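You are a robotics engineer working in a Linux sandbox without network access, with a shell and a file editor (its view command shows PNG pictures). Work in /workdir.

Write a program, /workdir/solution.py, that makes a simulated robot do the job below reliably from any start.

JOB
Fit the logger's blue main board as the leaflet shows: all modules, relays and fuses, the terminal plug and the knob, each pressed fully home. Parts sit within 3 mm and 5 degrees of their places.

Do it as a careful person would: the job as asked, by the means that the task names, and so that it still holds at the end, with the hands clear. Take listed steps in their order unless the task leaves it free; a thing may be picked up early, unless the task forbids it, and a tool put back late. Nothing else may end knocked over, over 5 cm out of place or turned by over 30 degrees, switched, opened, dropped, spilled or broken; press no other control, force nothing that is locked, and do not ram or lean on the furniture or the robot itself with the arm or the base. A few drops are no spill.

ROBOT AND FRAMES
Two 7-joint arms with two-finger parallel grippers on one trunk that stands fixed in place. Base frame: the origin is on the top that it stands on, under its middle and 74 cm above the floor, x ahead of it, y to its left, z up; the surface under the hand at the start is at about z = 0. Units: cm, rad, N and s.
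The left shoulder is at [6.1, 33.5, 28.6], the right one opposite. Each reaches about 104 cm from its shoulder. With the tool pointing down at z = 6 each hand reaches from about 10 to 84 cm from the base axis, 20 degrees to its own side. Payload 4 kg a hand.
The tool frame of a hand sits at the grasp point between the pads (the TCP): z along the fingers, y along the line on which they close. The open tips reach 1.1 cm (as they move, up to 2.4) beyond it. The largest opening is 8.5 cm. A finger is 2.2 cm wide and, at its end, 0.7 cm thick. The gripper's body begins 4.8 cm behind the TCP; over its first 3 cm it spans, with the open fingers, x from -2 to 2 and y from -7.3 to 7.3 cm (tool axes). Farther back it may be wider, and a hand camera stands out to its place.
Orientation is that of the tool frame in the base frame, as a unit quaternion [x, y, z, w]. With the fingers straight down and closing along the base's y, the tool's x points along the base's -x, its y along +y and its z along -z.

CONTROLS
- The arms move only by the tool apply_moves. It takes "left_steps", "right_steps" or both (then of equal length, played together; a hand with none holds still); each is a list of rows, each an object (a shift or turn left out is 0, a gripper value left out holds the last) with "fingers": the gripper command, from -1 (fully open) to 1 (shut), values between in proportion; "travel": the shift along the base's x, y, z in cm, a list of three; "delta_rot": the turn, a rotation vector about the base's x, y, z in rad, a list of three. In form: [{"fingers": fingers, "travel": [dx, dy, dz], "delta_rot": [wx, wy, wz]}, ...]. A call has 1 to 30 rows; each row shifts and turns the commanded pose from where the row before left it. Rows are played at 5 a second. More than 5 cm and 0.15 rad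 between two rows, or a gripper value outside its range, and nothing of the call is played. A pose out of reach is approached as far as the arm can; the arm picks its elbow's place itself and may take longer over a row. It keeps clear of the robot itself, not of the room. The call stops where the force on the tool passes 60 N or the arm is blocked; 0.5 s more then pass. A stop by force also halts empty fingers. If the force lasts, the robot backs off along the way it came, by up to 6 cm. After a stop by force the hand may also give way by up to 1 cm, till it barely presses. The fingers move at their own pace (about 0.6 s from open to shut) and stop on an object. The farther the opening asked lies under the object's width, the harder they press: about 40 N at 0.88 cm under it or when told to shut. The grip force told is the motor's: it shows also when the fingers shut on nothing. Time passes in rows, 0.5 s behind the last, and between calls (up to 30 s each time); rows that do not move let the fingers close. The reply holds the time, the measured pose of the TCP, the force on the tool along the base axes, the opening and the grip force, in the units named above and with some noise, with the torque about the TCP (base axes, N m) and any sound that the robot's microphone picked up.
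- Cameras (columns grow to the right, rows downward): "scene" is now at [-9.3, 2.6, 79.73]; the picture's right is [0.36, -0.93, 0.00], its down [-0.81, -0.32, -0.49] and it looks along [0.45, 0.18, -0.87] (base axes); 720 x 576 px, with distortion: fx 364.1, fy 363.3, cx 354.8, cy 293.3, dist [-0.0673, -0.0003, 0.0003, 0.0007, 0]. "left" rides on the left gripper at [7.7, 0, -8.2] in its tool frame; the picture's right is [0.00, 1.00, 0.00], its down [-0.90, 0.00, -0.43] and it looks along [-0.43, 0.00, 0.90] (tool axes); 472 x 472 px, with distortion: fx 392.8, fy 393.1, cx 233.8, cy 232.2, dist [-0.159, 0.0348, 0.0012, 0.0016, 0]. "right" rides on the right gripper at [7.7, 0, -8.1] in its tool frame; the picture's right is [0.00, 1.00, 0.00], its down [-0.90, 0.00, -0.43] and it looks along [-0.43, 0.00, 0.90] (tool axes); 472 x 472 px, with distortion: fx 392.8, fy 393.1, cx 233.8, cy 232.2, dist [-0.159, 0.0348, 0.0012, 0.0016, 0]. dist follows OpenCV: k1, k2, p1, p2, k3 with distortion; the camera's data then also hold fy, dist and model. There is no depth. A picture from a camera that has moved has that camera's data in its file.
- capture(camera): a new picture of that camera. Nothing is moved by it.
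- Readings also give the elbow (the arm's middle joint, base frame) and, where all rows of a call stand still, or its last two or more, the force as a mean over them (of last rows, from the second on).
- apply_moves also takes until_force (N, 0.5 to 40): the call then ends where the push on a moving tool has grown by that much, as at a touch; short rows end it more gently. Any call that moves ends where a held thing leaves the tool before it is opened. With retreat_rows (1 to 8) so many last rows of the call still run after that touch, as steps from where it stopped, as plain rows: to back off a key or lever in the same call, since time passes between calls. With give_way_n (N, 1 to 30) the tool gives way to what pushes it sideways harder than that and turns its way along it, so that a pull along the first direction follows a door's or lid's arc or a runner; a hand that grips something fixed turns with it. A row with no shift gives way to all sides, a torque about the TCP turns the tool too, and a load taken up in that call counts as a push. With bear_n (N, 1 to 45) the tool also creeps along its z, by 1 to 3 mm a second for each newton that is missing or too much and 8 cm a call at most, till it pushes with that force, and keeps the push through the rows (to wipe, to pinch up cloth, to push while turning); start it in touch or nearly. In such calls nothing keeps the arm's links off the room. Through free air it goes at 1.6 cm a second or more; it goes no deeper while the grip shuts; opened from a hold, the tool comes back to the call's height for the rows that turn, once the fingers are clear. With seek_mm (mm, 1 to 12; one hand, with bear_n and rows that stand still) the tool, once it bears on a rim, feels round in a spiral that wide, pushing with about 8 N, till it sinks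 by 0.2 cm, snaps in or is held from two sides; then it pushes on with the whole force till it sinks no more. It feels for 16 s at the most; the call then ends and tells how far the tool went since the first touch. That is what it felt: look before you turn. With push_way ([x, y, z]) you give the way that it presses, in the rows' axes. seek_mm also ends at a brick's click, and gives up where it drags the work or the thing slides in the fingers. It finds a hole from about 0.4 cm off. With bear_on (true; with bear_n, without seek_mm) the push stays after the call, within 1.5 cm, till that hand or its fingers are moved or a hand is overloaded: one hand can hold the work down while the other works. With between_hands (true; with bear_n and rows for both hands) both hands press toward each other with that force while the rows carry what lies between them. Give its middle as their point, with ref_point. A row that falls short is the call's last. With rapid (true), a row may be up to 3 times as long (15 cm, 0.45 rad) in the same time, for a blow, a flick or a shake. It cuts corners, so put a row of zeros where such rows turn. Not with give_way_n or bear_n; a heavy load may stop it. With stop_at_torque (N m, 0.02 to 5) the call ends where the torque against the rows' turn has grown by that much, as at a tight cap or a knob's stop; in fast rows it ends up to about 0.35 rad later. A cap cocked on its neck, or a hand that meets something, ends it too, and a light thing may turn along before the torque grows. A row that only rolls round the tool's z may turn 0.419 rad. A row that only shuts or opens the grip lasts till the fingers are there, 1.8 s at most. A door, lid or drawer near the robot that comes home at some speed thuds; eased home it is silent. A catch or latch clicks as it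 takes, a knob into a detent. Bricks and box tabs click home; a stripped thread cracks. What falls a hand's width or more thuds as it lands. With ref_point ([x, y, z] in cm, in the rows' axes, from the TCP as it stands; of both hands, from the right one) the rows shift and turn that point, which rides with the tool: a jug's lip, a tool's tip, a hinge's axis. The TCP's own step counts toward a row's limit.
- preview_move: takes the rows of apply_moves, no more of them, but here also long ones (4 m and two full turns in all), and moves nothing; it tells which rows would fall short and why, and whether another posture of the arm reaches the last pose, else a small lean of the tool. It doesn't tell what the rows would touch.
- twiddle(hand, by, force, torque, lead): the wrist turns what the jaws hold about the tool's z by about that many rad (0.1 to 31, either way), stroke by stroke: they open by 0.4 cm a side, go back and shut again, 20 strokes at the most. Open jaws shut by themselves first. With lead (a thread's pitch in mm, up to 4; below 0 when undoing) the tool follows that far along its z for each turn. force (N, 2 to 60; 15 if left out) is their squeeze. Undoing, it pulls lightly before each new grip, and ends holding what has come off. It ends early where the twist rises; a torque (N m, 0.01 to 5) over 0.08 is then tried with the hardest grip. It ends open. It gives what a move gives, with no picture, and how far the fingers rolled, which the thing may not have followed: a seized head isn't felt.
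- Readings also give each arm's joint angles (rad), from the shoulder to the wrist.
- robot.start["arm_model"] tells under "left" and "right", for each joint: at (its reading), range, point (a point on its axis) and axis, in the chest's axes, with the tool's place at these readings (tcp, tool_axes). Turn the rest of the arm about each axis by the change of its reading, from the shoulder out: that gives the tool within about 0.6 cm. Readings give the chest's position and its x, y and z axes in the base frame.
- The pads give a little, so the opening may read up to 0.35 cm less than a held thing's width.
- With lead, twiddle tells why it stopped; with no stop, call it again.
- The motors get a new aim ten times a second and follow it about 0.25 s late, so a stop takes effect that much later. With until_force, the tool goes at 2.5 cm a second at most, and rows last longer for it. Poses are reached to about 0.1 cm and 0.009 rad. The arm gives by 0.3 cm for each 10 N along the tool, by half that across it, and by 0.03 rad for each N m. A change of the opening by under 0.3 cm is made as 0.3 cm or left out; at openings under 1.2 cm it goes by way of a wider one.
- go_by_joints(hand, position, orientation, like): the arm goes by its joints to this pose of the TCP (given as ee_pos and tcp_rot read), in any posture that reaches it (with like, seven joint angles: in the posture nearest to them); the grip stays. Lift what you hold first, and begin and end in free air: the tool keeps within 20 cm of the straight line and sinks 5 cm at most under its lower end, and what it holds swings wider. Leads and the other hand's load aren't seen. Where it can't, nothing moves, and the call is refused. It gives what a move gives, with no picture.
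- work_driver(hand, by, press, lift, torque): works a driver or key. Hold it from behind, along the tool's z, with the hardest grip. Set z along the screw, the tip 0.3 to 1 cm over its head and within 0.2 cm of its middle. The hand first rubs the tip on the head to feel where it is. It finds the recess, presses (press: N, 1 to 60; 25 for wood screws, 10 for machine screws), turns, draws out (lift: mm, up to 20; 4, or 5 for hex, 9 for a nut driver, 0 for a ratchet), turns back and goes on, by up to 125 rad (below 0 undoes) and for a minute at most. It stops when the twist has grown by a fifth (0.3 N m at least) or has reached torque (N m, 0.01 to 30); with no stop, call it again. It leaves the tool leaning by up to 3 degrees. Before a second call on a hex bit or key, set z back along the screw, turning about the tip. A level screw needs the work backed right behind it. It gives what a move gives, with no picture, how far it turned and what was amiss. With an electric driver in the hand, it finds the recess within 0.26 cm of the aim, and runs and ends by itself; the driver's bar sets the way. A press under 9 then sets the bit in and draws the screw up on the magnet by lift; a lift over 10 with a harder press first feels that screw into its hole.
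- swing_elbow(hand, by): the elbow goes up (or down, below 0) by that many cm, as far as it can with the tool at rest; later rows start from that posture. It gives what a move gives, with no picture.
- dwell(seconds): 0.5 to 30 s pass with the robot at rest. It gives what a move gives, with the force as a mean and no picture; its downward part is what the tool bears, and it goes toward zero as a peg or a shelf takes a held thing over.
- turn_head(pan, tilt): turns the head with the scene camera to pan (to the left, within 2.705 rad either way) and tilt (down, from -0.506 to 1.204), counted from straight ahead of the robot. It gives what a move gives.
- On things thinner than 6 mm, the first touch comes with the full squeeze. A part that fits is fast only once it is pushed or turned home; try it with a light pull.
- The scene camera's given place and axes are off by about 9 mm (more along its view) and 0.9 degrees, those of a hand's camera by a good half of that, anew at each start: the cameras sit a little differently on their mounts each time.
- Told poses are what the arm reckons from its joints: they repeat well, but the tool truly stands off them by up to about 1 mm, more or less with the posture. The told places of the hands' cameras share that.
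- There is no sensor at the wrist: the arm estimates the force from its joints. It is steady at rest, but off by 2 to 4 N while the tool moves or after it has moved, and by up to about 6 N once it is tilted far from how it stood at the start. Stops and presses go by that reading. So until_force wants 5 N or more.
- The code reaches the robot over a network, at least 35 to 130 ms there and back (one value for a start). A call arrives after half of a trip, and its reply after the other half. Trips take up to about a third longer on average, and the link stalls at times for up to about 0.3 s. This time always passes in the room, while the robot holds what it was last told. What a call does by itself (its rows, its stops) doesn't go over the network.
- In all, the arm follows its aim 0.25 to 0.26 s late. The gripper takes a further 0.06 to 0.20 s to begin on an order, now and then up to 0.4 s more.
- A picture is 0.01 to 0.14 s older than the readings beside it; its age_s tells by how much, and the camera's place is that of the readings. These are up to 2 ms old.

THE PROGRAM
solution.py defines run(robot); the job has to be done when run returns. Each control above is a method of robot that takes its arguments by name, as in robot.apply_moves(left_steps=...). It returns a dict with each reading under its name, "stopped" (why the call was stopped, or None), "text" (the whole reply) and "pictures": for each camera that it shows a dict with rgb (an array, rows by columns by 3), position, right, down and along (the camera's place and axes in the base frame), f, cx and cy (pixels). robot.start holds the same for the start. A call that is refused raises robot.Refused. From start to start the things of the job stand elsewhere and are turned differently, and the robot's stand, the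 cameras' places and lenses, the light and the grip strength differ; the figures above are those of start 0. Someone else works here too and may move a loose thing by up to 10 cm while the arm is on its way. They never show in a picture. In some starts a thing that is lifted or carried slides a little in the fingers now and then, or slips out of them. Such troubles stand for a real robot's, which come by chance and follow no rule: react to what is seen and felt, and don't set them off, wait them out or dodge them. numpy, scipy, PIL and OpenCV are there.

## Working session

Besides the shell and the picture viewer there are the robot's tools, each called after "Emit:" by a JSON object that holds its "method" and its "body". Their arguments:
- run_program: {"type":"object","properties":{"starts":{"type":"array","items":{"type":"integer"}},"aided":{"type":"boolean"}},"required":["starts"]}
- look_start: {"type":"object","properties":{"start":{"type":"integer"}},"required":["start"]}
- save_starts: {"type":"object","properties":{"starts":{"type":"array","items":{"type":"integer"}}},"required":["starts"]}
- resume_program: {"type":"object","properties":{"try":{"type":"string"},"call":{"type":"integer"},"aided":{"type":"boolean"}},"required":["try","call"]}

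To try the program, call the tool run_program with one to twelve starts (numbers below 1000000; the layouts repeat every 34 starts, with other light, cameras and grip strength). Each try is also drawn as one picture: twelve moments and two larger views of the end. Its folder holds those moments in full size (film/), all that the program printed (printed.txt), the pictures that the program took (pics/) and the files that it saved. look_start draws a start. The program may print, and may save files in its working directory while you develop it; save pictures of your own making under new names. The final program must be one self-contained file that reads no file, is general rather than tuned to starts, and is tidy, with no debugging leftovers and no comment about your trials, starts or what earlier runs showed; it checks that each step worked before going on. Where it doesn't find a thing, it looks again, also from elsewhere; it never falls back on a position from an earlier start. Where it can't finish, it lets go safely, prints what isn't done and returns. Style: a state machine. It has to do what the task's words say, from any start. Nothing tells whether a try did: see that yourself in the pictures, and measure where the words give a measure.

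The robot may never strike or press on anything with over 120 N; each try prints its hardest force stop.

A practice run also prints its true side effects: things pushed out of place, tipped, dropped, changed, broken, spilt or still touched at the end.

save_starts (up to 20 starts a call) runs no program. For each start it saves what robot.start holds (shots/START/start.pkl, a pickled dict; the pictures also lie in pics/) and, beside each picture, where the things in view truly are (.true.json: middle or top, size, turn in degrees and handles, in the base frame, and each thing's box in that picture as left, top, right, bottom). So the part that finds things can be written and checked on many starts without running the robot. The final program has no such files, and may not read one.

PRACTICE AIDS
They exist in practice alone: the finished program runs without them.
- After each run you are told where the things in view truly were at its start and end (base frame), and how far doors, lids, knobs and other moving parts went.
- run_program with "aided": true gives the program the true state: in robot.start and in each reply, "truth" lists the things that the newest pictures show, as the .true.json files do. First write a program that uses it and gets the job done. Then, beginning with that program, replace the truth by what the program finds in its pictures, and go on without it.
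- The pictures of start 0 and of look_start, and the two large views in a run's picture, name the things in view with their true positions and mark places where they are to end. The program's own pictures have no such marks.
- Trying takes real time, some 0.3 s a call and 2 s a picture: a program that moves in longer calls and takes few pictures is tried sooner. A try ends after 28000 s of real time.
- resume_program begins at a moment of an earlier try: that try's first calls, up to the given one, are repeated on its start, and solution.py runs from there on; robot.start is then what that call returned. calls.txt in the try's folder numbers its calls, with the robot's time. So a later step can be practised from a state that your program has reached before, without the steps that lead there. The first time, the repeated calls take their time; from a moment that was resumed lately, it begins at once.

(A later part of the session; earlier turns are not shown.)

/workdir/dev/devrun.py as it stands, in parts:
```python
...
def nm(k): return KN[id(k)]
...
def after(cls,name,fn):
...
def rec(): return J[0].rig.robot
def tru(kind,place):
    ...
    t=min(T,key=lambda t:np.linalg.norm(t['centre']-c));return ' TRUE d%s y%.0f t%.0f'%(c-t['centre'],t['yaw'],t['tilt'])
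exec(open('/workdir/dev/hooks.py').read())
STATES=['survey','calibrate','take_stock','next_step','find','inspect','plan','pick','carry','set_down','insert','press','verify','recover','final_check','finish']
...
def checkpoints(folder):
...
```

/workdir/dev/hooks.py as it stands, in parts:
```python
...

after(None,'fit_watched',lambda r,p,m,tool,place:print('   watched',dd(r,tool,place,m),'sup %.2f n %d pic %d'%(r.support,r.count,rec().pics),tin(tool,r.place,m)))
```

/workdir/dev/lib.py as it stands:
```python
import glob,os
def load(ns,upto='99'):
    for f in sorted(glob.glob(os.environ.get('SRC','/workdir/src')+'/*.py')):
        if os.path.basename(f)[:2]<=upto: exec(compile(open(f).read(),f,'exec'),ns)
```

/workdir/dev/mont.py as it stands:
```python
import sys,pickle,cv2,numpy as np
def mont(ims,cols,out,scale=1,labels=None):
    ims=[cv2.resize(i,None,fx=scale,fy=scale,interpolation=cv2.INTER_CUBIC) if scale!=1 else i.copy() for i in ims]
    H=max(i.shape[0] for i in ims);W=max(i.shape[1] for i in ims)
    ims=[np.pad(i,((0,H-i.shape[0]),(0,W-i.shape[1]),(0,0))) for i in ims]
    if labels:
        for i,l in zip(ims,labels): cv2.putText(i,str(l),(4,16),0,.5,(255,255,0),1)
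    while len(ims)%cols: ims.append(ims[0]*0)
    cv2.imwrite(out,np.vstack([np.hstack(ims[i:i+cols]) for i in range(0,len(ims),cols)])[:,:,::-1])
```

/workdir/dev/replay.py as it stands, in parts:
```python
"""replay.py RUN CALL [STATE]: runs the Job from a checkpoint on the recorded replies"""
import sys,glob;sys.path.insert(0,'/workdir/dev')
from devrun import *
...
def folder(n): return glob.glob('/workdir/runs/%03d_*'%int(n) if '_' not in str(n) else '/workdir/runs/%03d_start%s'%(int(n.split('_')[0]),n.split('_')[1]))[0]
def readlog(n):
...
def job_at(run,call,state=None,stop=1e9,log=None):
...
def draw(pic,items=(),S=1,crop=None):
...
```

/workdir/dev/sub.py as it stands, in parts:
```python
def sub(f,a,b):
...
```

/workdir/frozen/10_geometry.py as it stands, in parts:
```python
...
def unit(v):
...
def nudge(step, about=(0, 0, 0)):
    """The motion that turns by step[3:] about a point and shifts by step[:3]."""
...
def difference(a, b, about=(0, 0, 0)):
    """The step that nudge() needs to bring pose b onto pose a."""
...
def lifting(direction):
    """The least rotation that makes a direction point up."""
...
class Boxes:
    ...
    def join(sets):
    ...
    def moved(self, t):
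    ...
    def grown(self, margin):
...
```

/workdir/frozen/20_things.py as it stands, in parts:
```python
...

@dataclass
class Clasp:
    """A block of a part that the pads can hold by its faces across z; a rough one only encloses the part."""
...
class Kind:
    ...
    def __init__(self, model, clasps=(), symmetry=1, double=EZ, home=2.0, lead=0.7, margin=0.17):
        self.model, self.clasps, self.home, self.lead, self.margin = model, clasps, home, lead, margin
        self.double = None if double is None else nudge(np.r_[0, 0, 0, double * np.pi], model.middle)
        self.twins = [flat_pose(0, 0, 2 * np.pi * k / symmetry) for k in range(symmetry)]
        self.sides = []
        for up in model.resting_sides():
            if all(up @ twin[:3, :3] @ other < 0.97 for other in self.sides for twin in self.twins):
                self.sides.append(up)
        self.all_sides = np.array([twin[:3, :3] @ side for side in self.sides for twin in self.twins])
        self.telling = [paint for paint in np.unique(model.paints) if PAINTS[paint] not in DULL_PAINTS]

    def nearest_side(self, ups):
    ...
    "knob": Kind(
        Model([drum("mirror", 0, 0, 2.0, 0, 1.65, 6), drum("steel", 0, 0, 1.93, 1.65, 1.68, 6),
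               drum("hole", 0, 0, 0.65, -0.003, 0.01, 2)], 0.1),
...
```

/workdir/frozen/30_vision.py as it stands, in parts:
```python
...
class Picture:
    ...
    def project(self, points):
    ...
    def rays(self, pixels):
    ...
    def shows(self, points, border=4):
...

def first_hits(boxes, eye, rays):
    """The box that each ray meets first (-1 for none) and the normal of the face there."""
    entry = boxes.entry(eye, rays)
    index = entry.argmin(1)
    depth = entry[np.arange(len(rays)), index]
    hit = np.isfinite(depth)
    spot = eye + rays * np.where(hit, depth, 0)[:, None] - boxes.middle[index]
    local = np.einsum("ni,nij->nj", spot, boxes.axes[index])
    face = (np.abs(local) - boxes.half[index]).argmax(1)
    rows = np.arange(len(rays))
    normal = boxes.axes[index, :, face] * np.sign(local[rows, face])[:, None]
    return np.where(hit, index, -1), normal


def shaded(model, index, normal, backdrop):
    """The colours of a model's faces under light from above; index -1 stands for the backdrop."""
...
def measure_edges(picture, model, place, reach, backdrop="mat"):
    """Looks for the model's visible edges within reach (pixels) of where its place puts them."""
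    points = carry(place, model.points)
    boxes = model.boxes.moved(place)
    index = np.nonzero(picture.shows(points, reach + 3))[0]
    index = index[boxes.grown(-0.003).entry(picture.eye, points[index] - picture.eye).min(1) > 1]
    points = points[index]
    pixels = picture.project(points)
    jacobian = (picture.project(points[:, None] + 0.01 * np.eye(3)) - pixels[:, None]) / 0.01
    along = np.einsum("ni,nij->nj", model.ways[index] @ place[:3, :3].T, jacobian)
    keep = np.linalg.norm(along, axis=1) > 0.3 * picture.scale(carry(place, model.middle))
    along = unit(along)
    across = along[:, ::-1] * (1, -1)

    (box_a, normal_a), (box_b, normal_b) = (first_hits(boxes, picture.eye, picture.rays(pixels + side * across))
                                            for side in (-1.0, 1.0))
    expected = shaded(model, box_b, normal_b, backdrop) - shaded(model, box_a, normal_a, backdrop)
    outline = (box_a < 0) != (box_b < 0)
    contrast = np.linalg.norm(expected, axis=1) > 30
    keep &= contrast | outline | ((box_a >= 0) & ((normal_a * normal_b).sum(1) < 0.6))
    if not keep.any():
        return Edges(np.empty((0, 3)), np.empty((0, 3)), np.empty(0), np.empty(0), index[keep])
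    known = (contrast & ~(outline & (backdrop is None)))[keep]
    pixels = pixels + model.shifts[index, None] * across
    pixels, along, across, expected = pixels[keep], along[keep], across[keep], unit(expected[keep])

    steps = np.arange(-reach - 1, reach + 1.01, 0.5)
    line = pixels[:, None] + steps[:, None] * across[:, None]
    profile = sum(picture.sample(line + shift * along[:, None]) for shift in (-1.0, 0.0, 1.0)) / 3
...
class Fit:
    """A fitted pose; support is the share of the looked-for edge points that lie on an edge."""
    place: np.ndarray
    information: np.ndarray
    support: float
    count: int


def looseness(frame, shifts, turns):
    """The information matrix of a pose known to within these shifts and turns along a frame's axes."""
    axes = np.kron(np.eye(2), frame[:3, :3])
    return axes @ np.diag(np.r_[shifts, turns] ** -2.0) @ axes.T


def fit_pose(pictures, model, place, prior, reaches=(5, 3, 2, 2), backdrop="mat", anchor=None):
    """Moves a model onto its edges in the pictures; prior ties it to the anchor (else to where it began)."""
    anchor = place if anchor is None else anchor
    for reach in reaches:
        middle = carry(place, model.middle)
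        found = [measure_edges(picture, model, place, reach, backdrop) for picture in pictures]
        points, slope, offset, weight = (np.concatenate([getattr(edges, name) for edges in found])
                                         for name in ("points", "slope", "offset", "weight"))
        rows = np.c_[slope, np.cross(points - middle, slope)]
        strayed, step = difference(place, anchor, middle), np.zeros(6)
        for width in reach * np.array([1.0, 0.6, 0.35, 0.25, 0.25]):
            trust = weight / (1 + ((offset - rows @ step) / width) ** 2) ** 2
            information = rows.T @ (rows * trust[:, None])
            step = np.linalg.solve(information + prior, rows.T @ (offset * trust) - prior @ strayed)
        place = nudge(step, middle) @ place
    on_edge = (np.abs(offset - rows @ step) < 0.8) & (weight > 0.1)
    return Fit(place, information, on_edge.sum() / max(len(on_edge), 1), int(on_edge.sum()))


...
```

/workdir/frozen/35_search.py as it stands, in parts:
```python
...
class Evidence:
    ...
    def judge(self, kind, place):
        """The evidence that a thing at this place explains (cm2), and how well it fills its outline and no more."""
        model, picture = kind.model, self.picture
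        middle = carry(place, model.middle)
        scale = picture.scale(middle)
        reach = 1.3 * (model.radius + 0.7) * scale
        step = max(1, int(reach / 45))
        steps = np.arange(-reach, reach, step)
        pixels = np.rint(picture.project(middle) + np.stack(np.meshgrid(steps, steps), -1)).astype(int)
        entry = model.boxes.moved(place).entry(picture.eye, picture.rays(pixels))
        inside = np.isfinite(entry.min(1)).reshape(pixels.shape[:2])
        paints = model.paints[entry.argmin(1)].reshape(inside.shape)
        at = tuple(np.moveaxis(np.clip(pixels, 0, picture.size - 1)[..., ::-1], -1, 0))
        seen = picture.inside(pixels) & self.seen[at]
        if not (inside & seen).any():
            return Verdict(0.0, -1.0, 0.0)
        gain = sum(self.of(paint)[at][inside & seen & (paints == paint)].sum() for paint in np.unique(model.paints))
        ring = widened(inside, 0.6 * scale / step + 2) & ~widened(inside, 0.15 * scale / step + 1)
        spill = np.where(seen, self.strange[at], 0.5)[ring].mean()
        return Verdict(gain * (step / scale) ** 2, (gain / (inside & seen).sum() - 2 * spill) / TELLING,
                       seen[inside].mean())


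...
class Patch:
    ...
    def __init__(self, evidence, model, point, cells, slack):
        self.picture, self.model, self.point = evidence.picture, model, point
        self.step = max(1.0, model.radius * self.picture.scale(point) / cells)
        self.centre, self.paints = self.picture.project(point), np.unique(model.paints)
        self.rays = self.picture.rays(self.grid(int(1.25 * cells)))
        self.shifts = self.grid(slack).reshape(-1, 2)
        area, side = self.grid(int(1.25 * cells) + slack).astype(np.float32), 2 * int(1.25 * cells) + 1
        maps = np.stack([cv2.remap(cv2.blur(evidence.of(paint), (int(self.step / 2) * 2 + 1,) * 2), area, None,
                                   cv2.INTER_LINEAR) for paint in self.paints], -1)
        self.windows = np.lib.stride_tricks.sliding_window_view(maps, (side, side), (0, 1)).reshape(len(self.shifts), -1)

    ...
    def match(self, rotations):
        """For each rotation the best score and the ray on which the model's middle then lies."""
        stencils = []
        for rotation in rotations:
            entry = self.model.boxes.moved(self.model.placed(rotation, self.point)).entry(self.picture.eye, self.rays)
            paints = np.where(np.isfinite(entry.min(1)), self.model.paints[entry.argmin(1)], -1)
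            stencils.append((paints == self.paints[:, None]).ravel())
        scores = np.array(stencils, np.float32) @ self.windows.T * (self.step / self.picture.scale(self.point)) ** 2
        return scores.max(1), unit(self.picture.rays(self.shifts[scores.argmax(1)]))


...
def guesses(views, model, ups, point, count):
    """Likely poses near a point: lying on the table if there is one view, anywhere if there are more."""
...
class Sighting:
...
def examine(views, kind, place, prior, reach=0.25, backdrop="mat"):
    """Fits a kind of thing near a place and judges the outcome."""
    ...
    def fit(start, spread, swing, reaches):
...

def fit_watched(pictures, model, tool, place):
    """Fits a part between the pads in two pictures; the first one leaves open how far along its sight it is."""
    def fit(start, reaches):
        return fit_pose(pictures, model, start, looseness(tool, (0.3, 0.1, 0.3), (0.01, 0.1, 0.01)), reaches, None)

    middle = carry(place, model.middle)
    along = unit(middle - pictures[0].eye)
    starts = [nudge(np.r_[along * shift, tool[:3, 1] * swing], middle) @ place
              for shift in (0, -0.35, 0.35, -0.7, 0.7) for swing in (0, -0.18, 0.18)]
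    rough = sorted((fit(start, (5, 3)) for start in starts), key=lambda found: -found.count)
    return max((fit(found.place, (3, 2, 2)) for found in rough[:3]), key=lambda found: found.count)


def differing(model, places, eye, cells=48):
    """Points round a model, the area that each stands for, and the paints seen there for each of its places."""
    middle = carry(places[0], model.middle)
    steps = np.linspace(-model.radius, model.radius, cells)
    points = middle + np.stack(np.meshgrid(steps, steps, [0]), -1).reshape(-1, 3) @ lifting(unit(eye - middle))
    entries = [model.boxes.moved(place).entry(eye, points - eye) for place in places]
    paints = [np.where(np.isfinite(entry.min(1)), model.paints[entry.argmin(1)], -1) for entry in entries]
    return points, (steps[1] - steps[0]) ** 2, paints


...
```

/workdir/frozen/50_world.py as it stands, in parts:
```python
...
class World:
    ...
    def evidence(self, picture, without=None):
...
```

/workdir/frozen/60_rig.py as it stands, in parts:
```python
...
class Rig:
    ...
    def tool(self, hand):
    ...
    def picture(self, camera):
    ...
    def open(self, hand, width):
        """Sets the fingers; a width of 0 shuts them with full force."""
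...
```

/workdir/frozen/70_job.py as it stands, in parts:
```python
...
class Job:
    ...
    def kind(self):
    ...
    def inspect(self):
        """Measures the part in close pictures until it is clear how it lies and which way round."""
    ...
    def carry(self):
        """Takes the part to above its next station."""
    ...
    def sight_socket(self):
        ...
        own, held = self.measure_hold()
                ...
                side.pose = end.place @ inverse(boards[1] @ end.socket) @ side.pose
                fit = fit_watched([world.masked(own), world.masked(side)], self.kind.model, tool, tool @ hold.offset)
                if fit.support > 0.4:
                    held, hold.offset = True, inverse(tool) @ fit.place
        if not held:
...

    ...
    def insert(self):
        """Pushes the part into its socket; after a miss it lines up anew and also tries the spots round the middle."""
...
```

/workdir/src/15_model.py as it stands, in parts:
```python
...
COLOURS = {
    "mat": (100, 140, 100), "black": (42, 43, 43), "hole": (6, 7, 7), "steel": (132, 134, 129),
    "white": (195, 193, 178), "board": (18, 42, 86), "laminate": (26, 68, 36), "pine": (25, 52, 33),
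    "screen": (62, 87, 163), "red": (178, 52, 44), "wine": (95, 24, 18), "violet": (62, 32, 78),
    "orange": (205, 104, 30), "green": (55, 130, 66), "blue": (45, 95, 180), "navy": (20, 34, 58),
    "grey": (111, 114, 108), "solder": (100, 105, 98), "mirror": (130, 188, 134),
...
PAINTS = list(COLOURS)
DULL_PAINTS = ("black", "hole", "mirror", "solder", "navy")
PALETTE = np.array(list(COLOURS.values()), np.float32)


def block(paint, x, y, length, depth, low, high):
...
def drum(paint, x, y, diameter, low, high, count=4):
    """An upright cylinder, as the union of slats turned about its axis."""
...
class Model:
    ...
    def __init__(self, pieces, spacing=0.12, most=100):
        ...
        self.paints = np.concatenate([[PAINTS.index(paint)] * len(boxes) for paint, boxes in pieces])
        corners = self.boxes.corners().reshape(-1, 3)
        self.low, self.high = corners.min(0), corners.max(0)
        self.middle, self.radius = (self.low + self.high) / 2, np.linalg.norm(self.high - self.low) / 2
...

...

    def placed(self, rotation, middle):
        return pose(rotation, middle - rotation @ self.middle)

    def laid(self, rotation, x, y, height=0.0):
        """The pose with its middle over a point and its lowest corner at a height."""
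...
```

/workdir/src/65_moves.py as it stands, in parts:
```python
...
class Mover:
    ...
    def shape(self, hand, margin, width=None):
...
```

View /workdir/viz/a.png

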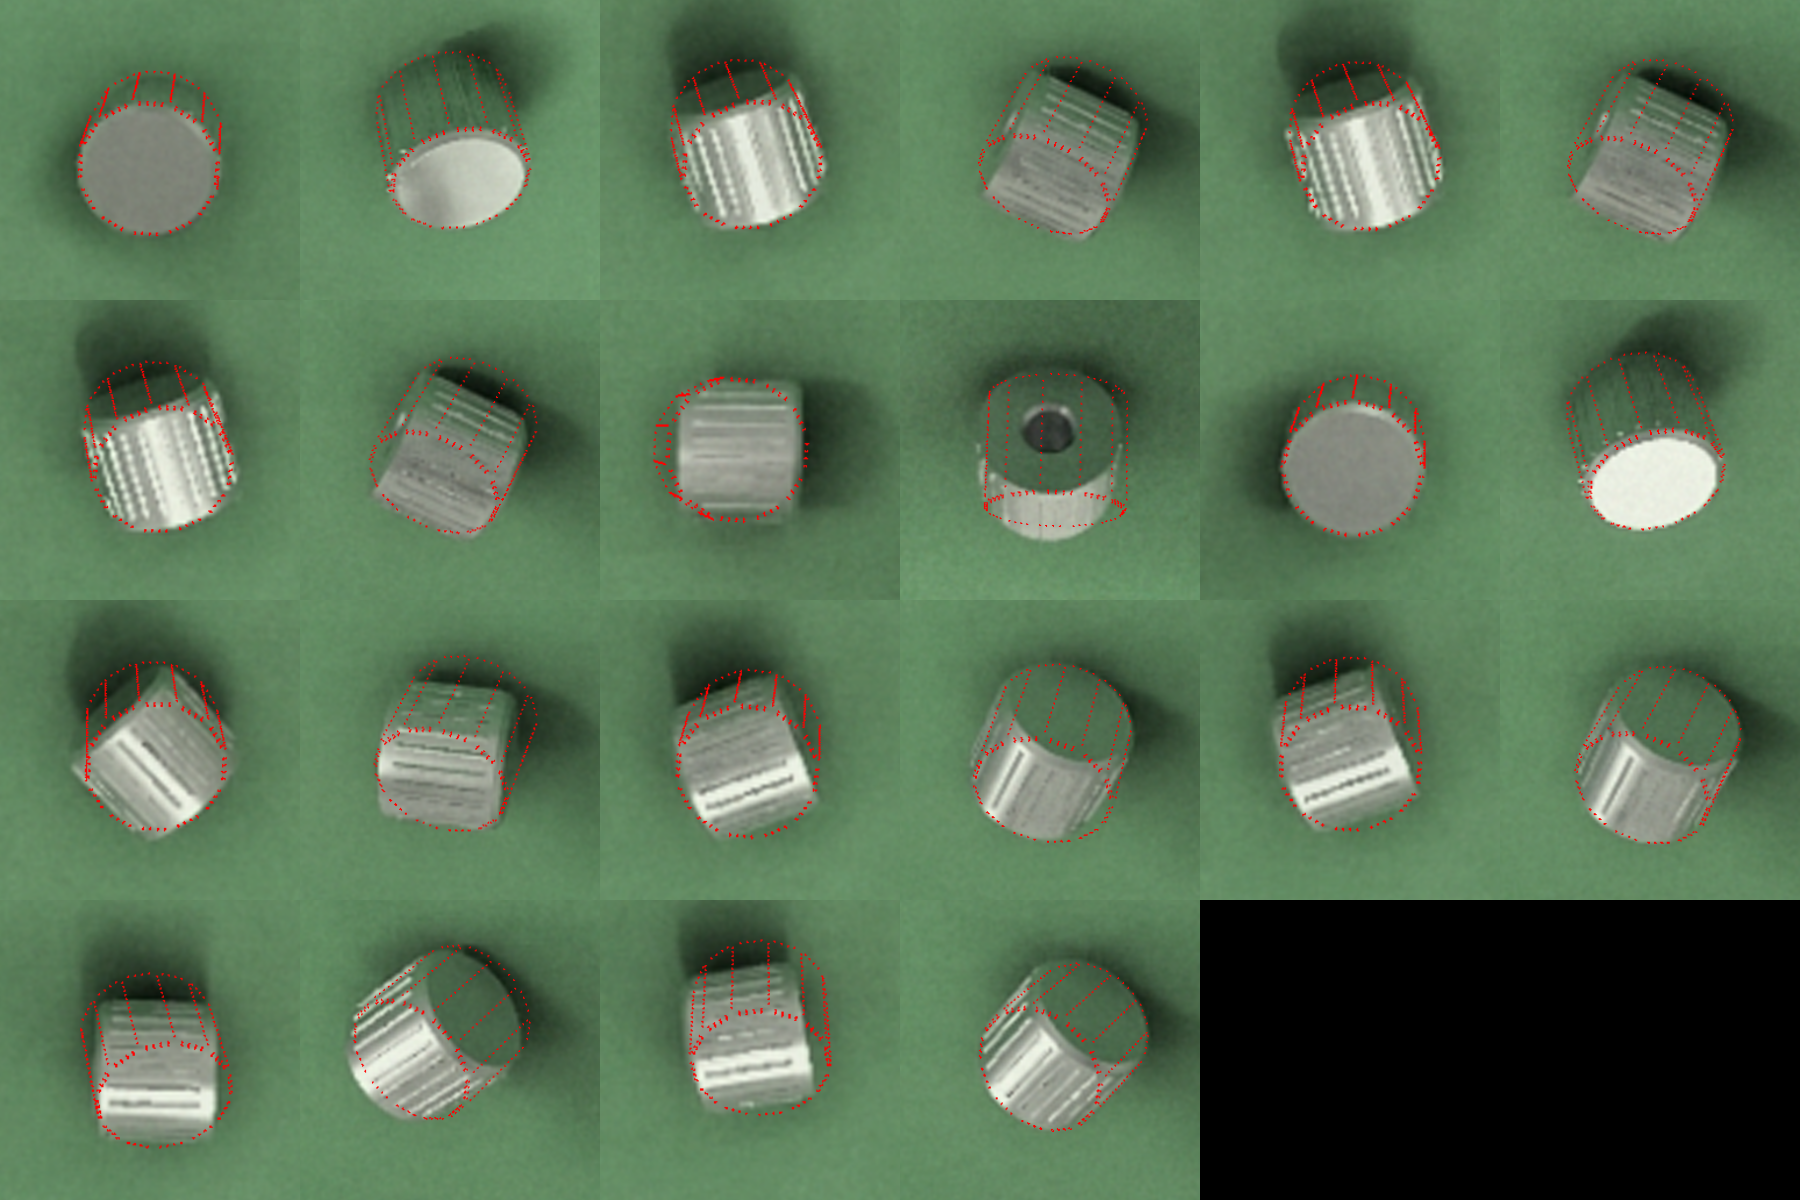

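```bash
cd /workdir && export OMP_NUM_THREADS=1 OPENBLAS_NUM_THREADS=1 && grep -n 'anchor=\|\.paints\|first_hits\|shaded' src/* | cut -c1-170; python3 - <<'X'
import sys;sys.path.insert(0,'/workdir/dev')
from sub import sub
sub('src/15_model.py','''PALETTE = np.array(list(COLOURS.values()), np.float32)
''','''PALETTE = np.array(list(COLOURS.values()), np.float32)
MIRROR, STEEL = PAINTS.index("mirror"), PAINTS.index("steel")
''')
sub('src/15_model.py','''        corners = self.boxes.corners().reshape(-1, 3)
        self.low,''','''        self.palette = np.unique([*self.paints, *[STEEL] * (MIRROR in self.paints)])
        corners = self.boxes.corners().reshape(-1, 3)
        self.low,''')
sub('src/15_model.py','''    def placed(self, rotation, middle):''','''    def hits(self, place, eye, rays):
        """The paint that each ray meets (-1 for none) and the normal there; a mirror that shows the sky is steel."""
        boxes, rows = self.boxes.moved(place), np.arange(len(rays))
        entry = boxes.entry(eye, rays)
        index = entry.argmin(1)
        hit = np.isfinite(entry[rows, index])
        spots = eye + rays * np.where(hit, entry[rows, index], 0)[:, None] - boxes.middle[index]
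        local = np.einsum("ni,nij->nj", spots, boxes.axes[index])
        face = (np.abs(local) - boxes.half[index]).argmax(1)
        normals = boxes.axes[index, :, face] * np.sign(local[rows, face])[:, None]
        paints = np.where(hit, self.paints[index], -1)
        skyward = rays[:, 2] > 2 * normals[:, 2] * np.einsum("ni,ni->n", rays, normals)
        return np.where((paints == MIRROR) & skyward, STEEL, paints), normals

    def placed(self, rotation, middle):''')
s=open('/workdir/src/30_vision.py').read()
a=s.index('def first_hits');b=s.index('@dataclass\nclass Edges')
s=s[:a]+'''def shaded(paints, normals, backdrop):
    """The colours of faces under light from above; paint -1 stands for the backdrop."""
    colours = PALETTE[paints] * (0.5 + 0.5 * normals[:, 2:].clip(-0.3, 1))
    return np.where(paints[:, None] < 0, COLOURS[backdrop or "mat"], colours)


'''+s[b:]
open('/workdir/src/30_vision.py','w').write(s)
sub('src/30_vision.py','''    (box_a, normal_a), (box_b, normal_b) = (first_hits(boxes, picture.eye, picture.rays(pixels + side * across))
                                            for side in (-1.0, 1.0))
    expected = shaded(model, box_b, normal_b, backdrop) - shaded(model, box_a, normal_a, backdrop)
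    outline = (box_a < 0) != (box_b < 0)
    contrast = np.linalg.norm(expected, axis=1) > 30
    keep &= contrast | outline | ((box_a >= 0) & ((normal_a * normal_b).sum(1) < 0.6))
''','''    (paint_a, normal_a), (paint_b, normal_b) = (model.hits(place, picture.eye, picture.rays(pixels + side * across))
                                                for side in (-1.0, 1.0))
    expected = shaded(paint_b, normal_b, backdrop) - shaded(paint_a, normal_a, backdrop)
    outline = (paint_a < 0) != (paint_b < 0)
    contrast = np.linalg.norm(expected, axis=1) > 30
    keep &= contrast | outline | ((paint_a >= 0) & ((normal_a * normal_b).sum(1) < 0.6))
''')
sub('src/30_vision.py','''    points = carry(place, model.points)
    boxes = model.boxes.moved(place)
    index = np.nonzero(picture.shows(points, reach + 3))[0]
    index = index[boxes.grown(-0.003).entry(picture.eye, points[index] - picture.eye).min(1) > 1]
''','''    points, body = carry(place, model.points), model.boxes.grown(-0.003).moved(place)
    index = np.nonzero(picture.shows(points, reach + 3))[0]
    index = index[body.entry(picture.eye, points[index] - picture.eye).min(1) > 1]
''')
sub('src/30_vision.py','''def fit_pose(pictures, model, place, prior, reaches=(5, 3, 2, 2), backdrop="mat", anchor=None):
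    """Moves a model onto its edges in the pictures; prior ties it to the anchor (else to where it began)."""
    anchor = place if anchor is None else anchor
    for reach in reaches:
        middle = carry(place, model.middle)
        found = [measure_edges(picture, model, place, reach, backdrop) for picture in pictures]
''','''def fit_pose(pictures, model, place, prior, reaches=(5, 3, 2, 2), backdrop="mat", first_model=None):
    """Moves a model onto its edges in the pictures, of which the first may have its own; prior holds it back."""
    anchor, models = place, [first_model or model] + [model] * (len(pictures) - 1)
    for reach in reaches:
        middle = carry(place, model.middle)
        found = [measure_edges(*view, place, reach, backdrop) for view in zip(pictures, models)]
''')
sub('src/30_vision.py','''    support: float
    count: int
''','''    support: float
    count: int

    @property
    def surplus(self):
        """How many more points lie on an edge than for a doubtful fit."""
        return self.count * (1 - 0.6 / max(self.support, 0.01))
''')
sub('src/35_search.py','''        entry = model.boxes.moved(place).entry(picture.eye, picture.rays(pixels))
        inside = np.isfinite(entry.min(1)).reshape(pixels.shape[:2])
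        paints = model.paints[entry.argmin(1)].reshape(inside.shape)
        at = tuple(np.moveaxis(np.clip(pixels, 0, picture.size - 1)[..., ::-1], -1, 0))
        seen = picture.inside(pixels) & self.seen[at]
''','''        paints = model.hits(place, picture.eye, picture.rays(pixels))[0].reshape(pixels.shape[:2])
        at = tuple(np.moveaxis(np.clip(pixels, 0, picture.size - 1)[..., ::-1], -1, 0))
        inside, seen = paints >= 0, picture.inside(pixels) & self.seen[at]
''')
sub('src/35_search.py','[inside & seen & (paints == paint)].sum() for paint in np.unique(model.paints))','[seen & (paints == paint)].sum() for paint in model.palette)')
sub('src/35_search.py','self.picture.project(point), np.unique(model.paints)','self.picture.project(point), model.palette')
sub('src/35_search.py','''        stencils = []
        for rotation in rotations:
            entry = self.model.boxes.moved(self.model.placed(rotation, self.point)).entry(self.picture.eye, self.rays)
            paints = np.where(np.isfinite(entry.min(1)), self.model.paints[entry.argmin(1)], -1)
            stencils.append((paints == self.paints[:, None]).ravel())
''','''        places = [self.model.placed(rotation, self.point) for rotation in rotations]
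        stencils = [(self.model.hits(place, self.picture.eye, self.rays)[0] == self.paints[:, None]).ravel()
                    for place in places]
''')
sub('src/35_search.py','''    entries = [model.boxes.moved(place).entry(eye, points - eye) for place in places]
    paints = [np.where(np.isfinite(entry.min(1)), model.paints[entry.argmin(1)], -1) for entry in entries]
    return points, (steps[1] - steps[0]) ** 2, paints
''','''    return points, (steps[1] - steps[0]) ** 2, [model.hits(place, eye, points - eye)[0] for place in places]
''')
s=open('/workdir/src/35_search.py').read()
a=s.index('def fit_watched');b=s.index('def differing')
s=s[:a]+'''def fit_watched(pictures, model, own_model, tool, place):
    """Fits a part between the pads in the hand's own picture, which leaves its distance open, and one from the side."""
    middle, prior = carry(place, model.middle), looseness(tool, (0.2, 0.1, 0.2), (0.01, 0.07, 0.01))
    along = unit(middle - pictures[0].eye)
    steps = [np.r_[along * shift, tool[:3, 1] * swing] for shift in (0, -0.3, 0.3, -0.6, 0.6) for swing in (0, -0.17, 0.17)]
    fits = [fit_pose(pictures, model, nudge(step, middle) @ place, prior, (5, 3, 2, 2), None, own_model) for step in steps]
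    return max(fits, key=lambda fit: fit.surplus - 8 * np.linalg.norm(difference(fit.place, place, middle) * (1, 1, 1, 4, 4, 4)))


'''+s[b:]
open('/workdir/src/35_search.py','w').write(s)
sub('src/20_things.py','''drum("steel", 0, 0, 1.93, 1.65, 1.68, 6)''','''drum("mirror", 0, 0, 1.93, 1.65, 1.68, 6)''')
sub('src/20_things.py','np.unique(model.paints)','model.palette')
sub('src/70_job.py','''self.kind.model, tool, tool @ hold.offset)
                if fit.support > 0.4:''','''self.kind.model, hold.model, tool,
                                  tool @ hold.offset)
                if fit.support > 0.55:''')
sub('dev/hooks.py',"lambda r,p,m,tool,place:print('   watched'","lambda r,p,m,o,tool,place:print('   watched'")
X
cat > /tmp/t2.py <<'X'
import sys;sys.path.insert(0,'/workdir/dev')
from replay import *
log=readlog('22_1');cks=checkpoints(folder('22_1'))
ims=[]
def cap(r,w,part,pics):
    for p in pics[-2:]: ims.append(draw(p,[(part.kind.model,r[0].place,(255,0,0))],3,(part.middle,2.2)))
after(World,'measure',cap)
for a,b in zip(cks,cks[1:]):
    if a[1]=='inspect' and a[0]>745 :
        job,name=job_at('22_1',a[0],a[1],b[0],log);t=time.time()
        try: job.inspect()
        except (Setback,Diverged) as e: print(e)
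        print('measure %.1fs'%(time.time()-t))
mont([cv2.resize(i,(300,300)) for i in ims[:24]],6,'/workdir/viz/a.png',1)
X
python3 /tmp/t2.py 2>&1| grep 'measure\|settle\|Error\|File' | cut -c1-150
```

```text
src/15_model.py:35:        self.paints = np.concatenate([[PAINTS.index(paint)] * len(boxes) for paint, boxes in pieces])
src/20_things.py:110:        self.telling = [paint for paint in np.unique(model.paints) if PAINTS[paint] not in DULL_PAINTS]
src/30_vision.py:79:def first_hits(boxes, eye, rays):
src/30_vision.py:93:def shaded(model, index, normal, backdrop):
src/30_vision.py:95:    paints = np.r_[model.paints, PAINTS.index(backdrop or "mat")]
src/30_vision.py:123:    (box_a, normal_a), (box_b, normal_b) = (first_hits(boxes, picture.eye, picture.rays(pixels + side * across))
src/30_vision.py:125:    expected = shaded(model, box_b, normal_b, backdrop) - shaded(model, box_a, normal_a, backdrop)
src/30_vision.py:169:def fit_pose(pictures, model, place, prior, reaches=(5, 3, 2, 2), backdrop="mat", anchor=None):
src/35_search.py:73:            paints = np.concatenate([thing.kind.model.paints for thing in known])
src/35_search.py:113:        paints = model.paints[entry.argmin(1)].reshape(inside.shape)
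src/35_search.py:118:        gain = sum(self.of(paint)[at][inside & seen & (paints == paint)].sum() for paint in np.unique(model.paints))
src/35_search.py:138:        self.centre, self.paints = self.picture.project(point), np.unique(model.paints)
src/35_search.py:143:                                   cv2.INTER_LINEAR) for paint in self.paints], -1)
src/35_search.py:155:            paints = np.where(np.isfinite(entry.min(1)), self.model.paints[entry.argmin(1)], -1)
src/35_search.py:156:            stencils.append((paints == self.paints[:, None]).ravel())
src/35_search.py:285:    paints = [np.where(np.isfinite(entry.min(1)), model.paints[entry.argmin(1)], -1) for entry in entries]
   measure knob (22.46 -19.56 -0.18 y163.8 t1.7) g16.6 q0.65 s0.66 n230 sc0.65 lead 1.58 TRUE d[ 0.06 -0.13 -0.24] y-155 t0 pic 760
   settle table (22.43 -19.54 0.00 y170.2 t0.0)  TRUE d[ 0.03 -0.14 -0.06] y-155 t0
measure 4.5s
   measure knob (41.40 23.82 0.03 y50.2 t14.6) g16.7 q0.63 s0.45 n165 sc0.54 lead 1.46 TRUE d[ 0.18  0.04 -0.16] y106 t90 pic 809
   settle propped (41.40 23.82 0.25 y50.2 t14.6)  TRUE d[0.18 0.04 0.07] y106 t90
measure 3.8s
   measure knob (40.42 23.17 0.89 y97.1 t96.3) g16.8 q0.70 s0.53 n278 sc0.62 lead 0.01 TRUE d[ 0.02 -0.08 -0.21] y106 t90 pic 831
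measure 4.2s
   measure knob (40.62 23.17 0.91 y110.8 t86.4) g15.7 q0.66 s0.52 n280 sc0.59 lead 0.29 TRUE d[ 0.12 -0.09 -0.04] y106 t90 pic 853
measure 4.0s
   measure knob (42.61 22.93 0.97 y90.4 t88.1) g13.2 q0.59 s0.54 n238 sc0.57 lead 0.26 TRUE d[-0.03 -0.06 -0.01] y89 t90 pic 884
measure 3.9s
measure 0.5s
   measure knob (40.00 21.92 -0.19 y44.7 t3.2) g16.6 q0.66 s0.70 n228 sc0.68 lead 1.59 TRUE d[ 0.04 -0.1  -0.25] y134 t0 pic 965
   settle table (40.08 21.82 0.00 y44.0 t0.0)  TRUE d[ 0.08 -0.18 -0.06] y134 t0
measure 4.1s
measure 0.6s
   measure knob (41.22 23.51 0.84 y-47.9 t87.0) g16.6 q0.69 s0.59 n276 sc0.64 lead 0.43 TRUE d[ 0.11 -0.1  -0.12] y-49 t90 pic 1032
measure 4.7s
measure 0.6s
   measure knob (41.17 22.00 0.92 y1.6 t94.0) g15.5 q0.62 s0.60 n294 sc0.61 lead 0.52 TRUE d[ 0.06 -0.13 -0.14] y21 t90 pic 1084
measure 5.4s
   measure knob (41.33 22.10 0.93 y21.9 t94.9) g15.4 q0.62 s0.55 n291 sc0.59 lead 0.49 TRUE d[ 0.14 -0.12 -0.14] y21 t90 pic 1108
measure 5.5s
   measure knob (40.85 21.90 0.82 y-2.0 t93.2) g15.8 q0.67 s0.62 n309 sc0.65 lead 0.62 TRUE d[ 0.19 -0.17 -0.23] y-3 t90 pic 1131
measure 5.2s
   measure knob (41.08 21.91 0.93 y-168.9 t93.3) g15.9 q0.65 s0.56 n286 sc0.60 lead 0.60 TRUE d[ 0.03 -0.16 -0.12] y9 t90 pic 1157
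measure 4.8s
measure 0.8s
```

```bash
cd /workdir && export OMP_NUM_THREADS=1 OPENBLAS_NUM_THREADS=1 && cat > /tmp/t3.py <<'X'
import sys;sys.path.insert(0,'/workdir/dev')
from replay import *
import devrun
log=readlog('22_1');cks=checkpoints(folder('22_1'))
K=KINDS['knob'];print(np.array(K.sides))
def cap(r,w,part,pics):
    views=[w.evidence(p,part) for p in pics];mid=carry(r[0].place,K.model.middle)
    o=[]
    for P in guesses(views,K.model,[*K.sides,*ALL_SIDES],mid,6):
        s=examine(views,K,P,ANYWHERE);side=K.nearest_side(s.place[2,:3]);m=carry(s.place,K.model.middle)
        f=examine(views,K,K.model.laid(lifting(s.place[:3,:3]@side)@s.place[:3,:3],*m[:2]),ON_TABLE)
        o.append('t%3.0f g%.1f s%.2f > g%.1f s%.2f'%(np.degrees(np.arccos(s.place[2,2])),s.gain,s.fit.support,f.gain,f.fit.support))
    print('CAND',rec().pics,tru(K,r[0].place)[-4:],' | '.join(o))
after(World,'measure',cap)
for a,b in zip(cks,cks[1:]):
    if a[1]=='inspect' and a[0]>745 :
        job,name=job_at('22_1',a[0],a[1],b[0],log);t=time.time()
        try: job.inspect()
        except (Setback,Diverged) as e: pass
X
python3 /tmp/t3.py 2>&1| grep 'CAND\|Error\|File\|^ *\[\[\|^ \[' | cut -c1-250
```

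```text
[[-0.   -0.    1.  ]
 [-0.    0.   -1.  ]
 [-0.87 -0.5  -0.  ]]
CAND 760 5 t0 t  2 g16.7 s0.63 > g15.4 s0.53 | t  2 g16.7 s0.61 > g15.4 s0.55 | t  2 g16.7 s0.62 > g15.4 s0.53 | t  2 g16.7 s0.62 > g15.4 s0.53 | t  4 g16.7 s0.66 > g15.4 s0.51 | t  4 g16.7 s0.66 > g15.4 s0.51
CAND 809  t90 t 13 g16.8 s0.37 > g16.5 s0.38 | t 14 g16.8 s0.36 > g16.6 s0.32 | t 13 g16.5 s0.45 > g16.3 s0.34 | t 14 g16.7 s0.40 > g15.9 s0.35 | t 12 g16.8 s0.38 > g16.5 s0.36 | t 13 g16.8 s0.37 > g16.5 s0.33
CAND 831  t90 t  9 g16.8 s0.37 > g15.8 s0.38 | t  8 g16.9 s0.38 > g15.7 s0.36 | t  8 g16.8 s0.38 > g15.6 s0.38 | t 12 g16.7 s0.40 > g15.8 s0.37 | t 12 g16.6 s0.39 > g15.8 s0.38 | t  9 g16.7 s0.36 > g15.8 s0.37
CAND 853  t90 t 10 g16.8 s0.39 > g16.7 s0.31 | t 11 g16.9 s0.43 > g16.4 s0.33 | t  8 g16.7 s0.41 > g16.0 s0.31 | t 12 g16.9 s0.47 > g16.0 s0.37 | t 93 g16.4 s0.49 > g16.7 s0.46 | t 86 g16.5 s0.51 > g16.6 s0.44
CAND 884  t90 t 88 g13.2 s0.54 > g13.3 s0.52 | t 88 g13.3 s0.57 > g13.3 s0.52 | t 88 g12.9 s0.47 > g13.3 s0.53 | t 88 g13.3 s0.57 > g13.3 s0.52 | t 92 g13.3 s0.52 > g13.3 s0.53 | t 87 g12.9 s0.49 > g13.3 s0.53
CAND 965 4 t0 t  3 g16.3 s0.67 > g15.2 s0.58 | t  3 g16.4 s0.66 > g15.2 s0.58 | t  3 g16.4 s0.66 > g15.2 s0.59 | t  3 g16.3 s0.66 > g15.2 s0.58 | t  3 g16.6 s0.68 > g15.2 s0.49 | t  3 g16.6 s0.69 > g15.2 s0.50
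CAND 1032  t90 t  9 g17.0 s0.42 > g15.6 s0.33 | t 91 g16.4 s0.63 > g16.5 s0.47 | t 87 g16.5 s0.59 > g16.4 s0.36 | t 88 g16.5 s0.46 > g16.4 s0.37 | t 12 g17.0 s0.35 > g15.3 s0.31 | t 12 g17.0 s0.33 > g15.2 s0.31
CAND 1084  t90 t  9 g14.7 s0.35 > g14.8 s0.34 | t  8 g14.7 s0.33 > g14.8 s0.30 | t  9 g14.7 s0.35 > g14.8 s0.32 | t  9 g14.8 s0.34 > g14.8 s0.31 | t  4 g14.8 s0.36 > g14.7 s0.33 | t  4 g14.8 s0.37 > g14.8 s0.33
CAND 1108  t90 t 94 g15.5 s0.49 > g14.5 s0.55 | t  4 g14.8 s0.40 > g14.9 s0.34 | t 94 g15.4 s0.48 > g14.5 s0.55 | t 92 g15.0 s0.56 > g14.9 s0.34 | t  5 g14.8 s0.38 > g14.8 s0.33 | t  8 g14.9 s0.36 > g14.9 s0.38
CAND 1131  t90 t 91 g15.3 s0.53 > g15.1 s0.50 | t 25 g15.4 s0.43 > g14.1 s0.32 | t 93 g16.1 s0.55 > g15.3 s0.50 | t 16 g15.2 s0.39 > g14.7 s0.27 | t 11 g15.6 s0.35 > g14.4 s0.31 | t 11 g15.5 s0.36 > g14.3 s0.30
CAND 1157  t90 t 13 g15.0 s0.41 > g14.8 s0.32 | t 93 g15.9 s0.55 > g15.5 s0.46 | t 13 g14.9 s0.35 > g14.8 s0.31 | t 14 g14.9 s0.35 > g14.7 s0.31 | t 14 g14.8 s0.33 > g14.7 s0.32 | t 10 g15.0 s0.34 > g14.7 s0.32
```

```bash
cd /workdir && for r in 020_start2 020_start12 021_start12 021_start1 022_start31 017_start0 017_start2; do echo $r; cat runs/$r/log.txt runs/$r/printed.txt 2>/dev/null | grep 'measure' | awk '{printf "%s %s | ", $2, ($2=="red"||$2=="blue")?$6:$5}'; echo;  cat runs/$r/log.txt runs/$r/printed.txt 2>/dev/null | grep 'measure knob' | cut -c1-140; done; python3 - <<'X'
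import pickle
T=pickle.load(open('/workdir/dev/allt.pkl','rb'))
t=T[0] if not isinstance(T,dict) else T[list(T)[0]]
print([x for x in (t if isinstance(t,list) else t.values()) if 'knob' in x['name']])
X
```

```text
020_start2
display -0.07 | controller 6.08 | controller -0.07 | controller -0.00 | driver -0.11 | shunt -0.03 | relay 0.98 | relay 1.14 | red 0.14 | blue 0.12 | blue 0.10 | plug 0.77 | knob -0.10 | display -0.07 | controller 6.08 | controller -0.07 | controller -0.00 | driver -0.11 | shunt -0.03 | relay 0.98 | relay 1.14 | red 0.14 | blue 0.12 | blue 0.10 | plug 0.77 | knob -0.10 | 
   measure knob (31.58 -29.96 -0.10 y33.0 t1.9) g16.4 q0.64 s0.45 n171 sc0.54 lead 15.13 TRUE d[-0.03  0.11 -0.16] y145 t0 pic 545
   measure knob (31.58 -29.96 -0.10 y33.0 t1.9) g16.4 q0.64 s0.45 n171 sc0.54 lead 15.13 TRUE d[-0.03  0.11 -0.16] y145 t0 pic 545
020_start12
display -0.09 | controller -0.15 | controller -0.11 | driver -0.03 | shunt -0.12 | relay 0.95 | relay 1.04 | relay 1.06 | relay 0.04 | red -0.00 | red -0.02 | red -0.02 | red -0.05 | red -0.04 | red -0.13 | red 0.00 | red -0.03 | red -0.02 | red -0.03 | red -0.01 | red -0.01 | red -0.05 | red -0.03 | red -0.01 | display -0.09 | controller -0.15 | controller -0.11 | driver -0.03 | shunt -0.12 | relay 0.95 | relay 1.04 | relay 1.06 | relay 0.04 | red -0.00 | red -0.02 | red -0.02 | red -0.05 | red -0.04 | red -0.13 | red 0.00 | red -0.03 | red -0.02 | red -0.03 | red -0.01 | red -0.01 | red -0.05 | red -0.03 | red -0.01 | 
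021_start12
display -0.13 | display -0.12 | controller -0.09 | driver -0.07 | shunt -0.15 | relay 1.08 | relay 0.02 | relay 0.98 | relay 1.01 | red 0.02 | red 0.06 | blue 0.08 | blue 0.08 | blue 0.15 | plug 0.57 | plug 0.56 | knob -0.14 | knob -0.23 | 
   measure knob (12.86 -14.88 -0.14 y-77.8 t3.3) g16.4 q0.72 s0.59 n202 sc0.65 lead 15.20 TRUE d[ 0.09 -0.11 -0.2 ] y-168 t0 pic 725
   measure knob (28.22 -16.80 -0.23 y-13.9 t2.1) g16.6 q0.65 s0.63 n225 sc0.64 lead 17.42 TRUE d[ 0.19 -0.09 -0.3 ] y-86 t0 pic 762
021_start1
display -0.08 | controller -0.12 | driver -0.06 | shunt -0.08 | relay 0.98 | go_by_joints (right | relay 0.94 | relay -0.05 | relay 1.01 | relay 1.94 | SETBACK step | relay 1.93 | SETBACK step | relay 1.93 | relay 0.01 | red 0.05 | go_by_joints (left | red 0.07 | red 0.12 | blue 0.09 | blue 0.22 | plug 0.70 | SETBACK step | plug 0.72 | SETBACK step | plug 0.75 | plug 1.13 | knob -0.05 | parts calls | 
   measure knob (22.53 -19.42 -0.05 y70.1 t4.4) g16.4 q0.65 s0.63 n211 sc0.64 lead 14.26 TRUE d[ 0.07 -0.05 -0.11] y-155 t0 pic 914
022_start31
display -0.05 | controller -0.01 | driver 0.01 | shunt -0.02 | relay 1.08 | relay 1.03 | relay 1.03 | relay 0.99 | go_by_joints (left | relay 3.36 | red 0.04 | red 0.20 | red 0.02 | blue 0.08 | plug 0.76 | knob -0.00 | 
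   measure knob (24.26 2.97 -0.00 y-40.7 t3.7) g16.4 q0.66 s0.65 n222 sc0.66 lead 14.72 TRUE d[ 0.03  0.01 -0.07] y-175 t0 pic 614
017_start0
display -0.04 | controller -0.07 | driver -0.00 | shunt -0.09 | shunt -0.02 | relay 1.04 | relay 1.05 | relay -0.07 | red 3.00 | red 0.28 | red 0.03 | red 4.68 | red 2.57 | red -0.28 | red 0.99 | red 2.63 | red -17.46 | red 0.18 | blue 0.13 | blue 0.05 | display -0.04 | controller -0.07 | driver -0.00 | shunt -0.09 | shunt -0.02 | relay 1.04 | relay 1.05 | relay -0.07 | red 3.00 | red 0.28 | red 0.03 | red 4.68 | red 2.57 | red -0.28 | red 0.99 | red 2.63 | red -17.46 | red 0.18 | blue 0.13 | blue 0.05 | 
017_start2
display -0.05 | display -0.11 | controller -0.21 | driver 0.01 | shunt -0.02 | relay 1.04 | relay 1.13 | relay 0.03 | red 0.15 | red 1.35 | red 1.35 | red -0.10 | red 2.09 | red 1.76 | red -13.56 | red 6.59 | red 1.06 | red 3.07 | red -24.48 | red -28.68 | red -7.52 | red -3.27 | red 0.21 | red 6.88 | red -4.64 | display -0.05 | display -0.11 | controller -0.21 | driver 0.01 | shunt -0.02 | relay 1.04 | relay 1.13 | relay 0.03 | red 0.15 | red 1.35 | red 1.35 | red -0.10 | red 2.09 | red 1.76 | red -13.56 | red 6.59 | red 1.06 | red 3.07 | red -24.48 | red -28.68 | red -7.52 | red -3.27 | red 0.21 | red 6.88 | red -4.64 | 
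[{'name': 'silver knob', 'centre': [18.3, 29.8, 0.9], 'size': [2.0, 2.0, 1.7], 'yaw': -160.0, 'tilt': 0, 'foot_top_z': [0.0, 1.7]}]
```

```bash
cd /workdir && export OMP_NUM_THREADS=1 OPENBLAS_NUM_THREADS=1 && cat > /tmp/t3.py <<'X'
import sys;sys.path.insert(0,'/workdir/dev')
from replay import *
import devrun
OUT=[]
def cap(r,w,part,pics):
    if nm(part.kind)=='knob':
        t=[t for t in rec().truth if t['name']=='silver knob'];b=[t for t in rec().truth if t['name']=='blue main board']
        if t: OUT.append((run,rec().pics,[w.evidence(p,part) for p in pics],r[0].place,t[0]))
after(World,'measure',cap)
for run in ('22_1','22_31','21_1','21_12','20_2'):
  log=readlog(run);cks=checkpoints(folder(run))
  for a,b in zip(cks,cks[1:]):
    if a[1]=='inspect':
        job,name=job_at(run,a[0],a[1],b[0],log)
        if job.step!=9: continue
        try: job.inspect()
        except (Setback,Diverged) as e: pass
for o in OUT:
    for v in o[2]: v.maps={}
pickle.dump(OUT,open('/workdir/dev/knobs.pkl','wb'))
up=[o for o in OUT if o[4]['tilt']<5];print(len(OUT),len(up))
ims=[]
for o in up:
    for v in o[2][:2]: ims.append(cv2.resize(draw(v.picture,[(KINDS['knob'].model,o[3],(255,0,0))],6,(carry(o[3],[0,0,.84]),1.6)),(440,440)))
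mont(ims[:12],4,'/workdir/viz/a.png',1)
X
python3 /tmp/t3.py 2>&1| grep -v '^ \|^\[' | cut -c1-250
```

```text
14 5
```

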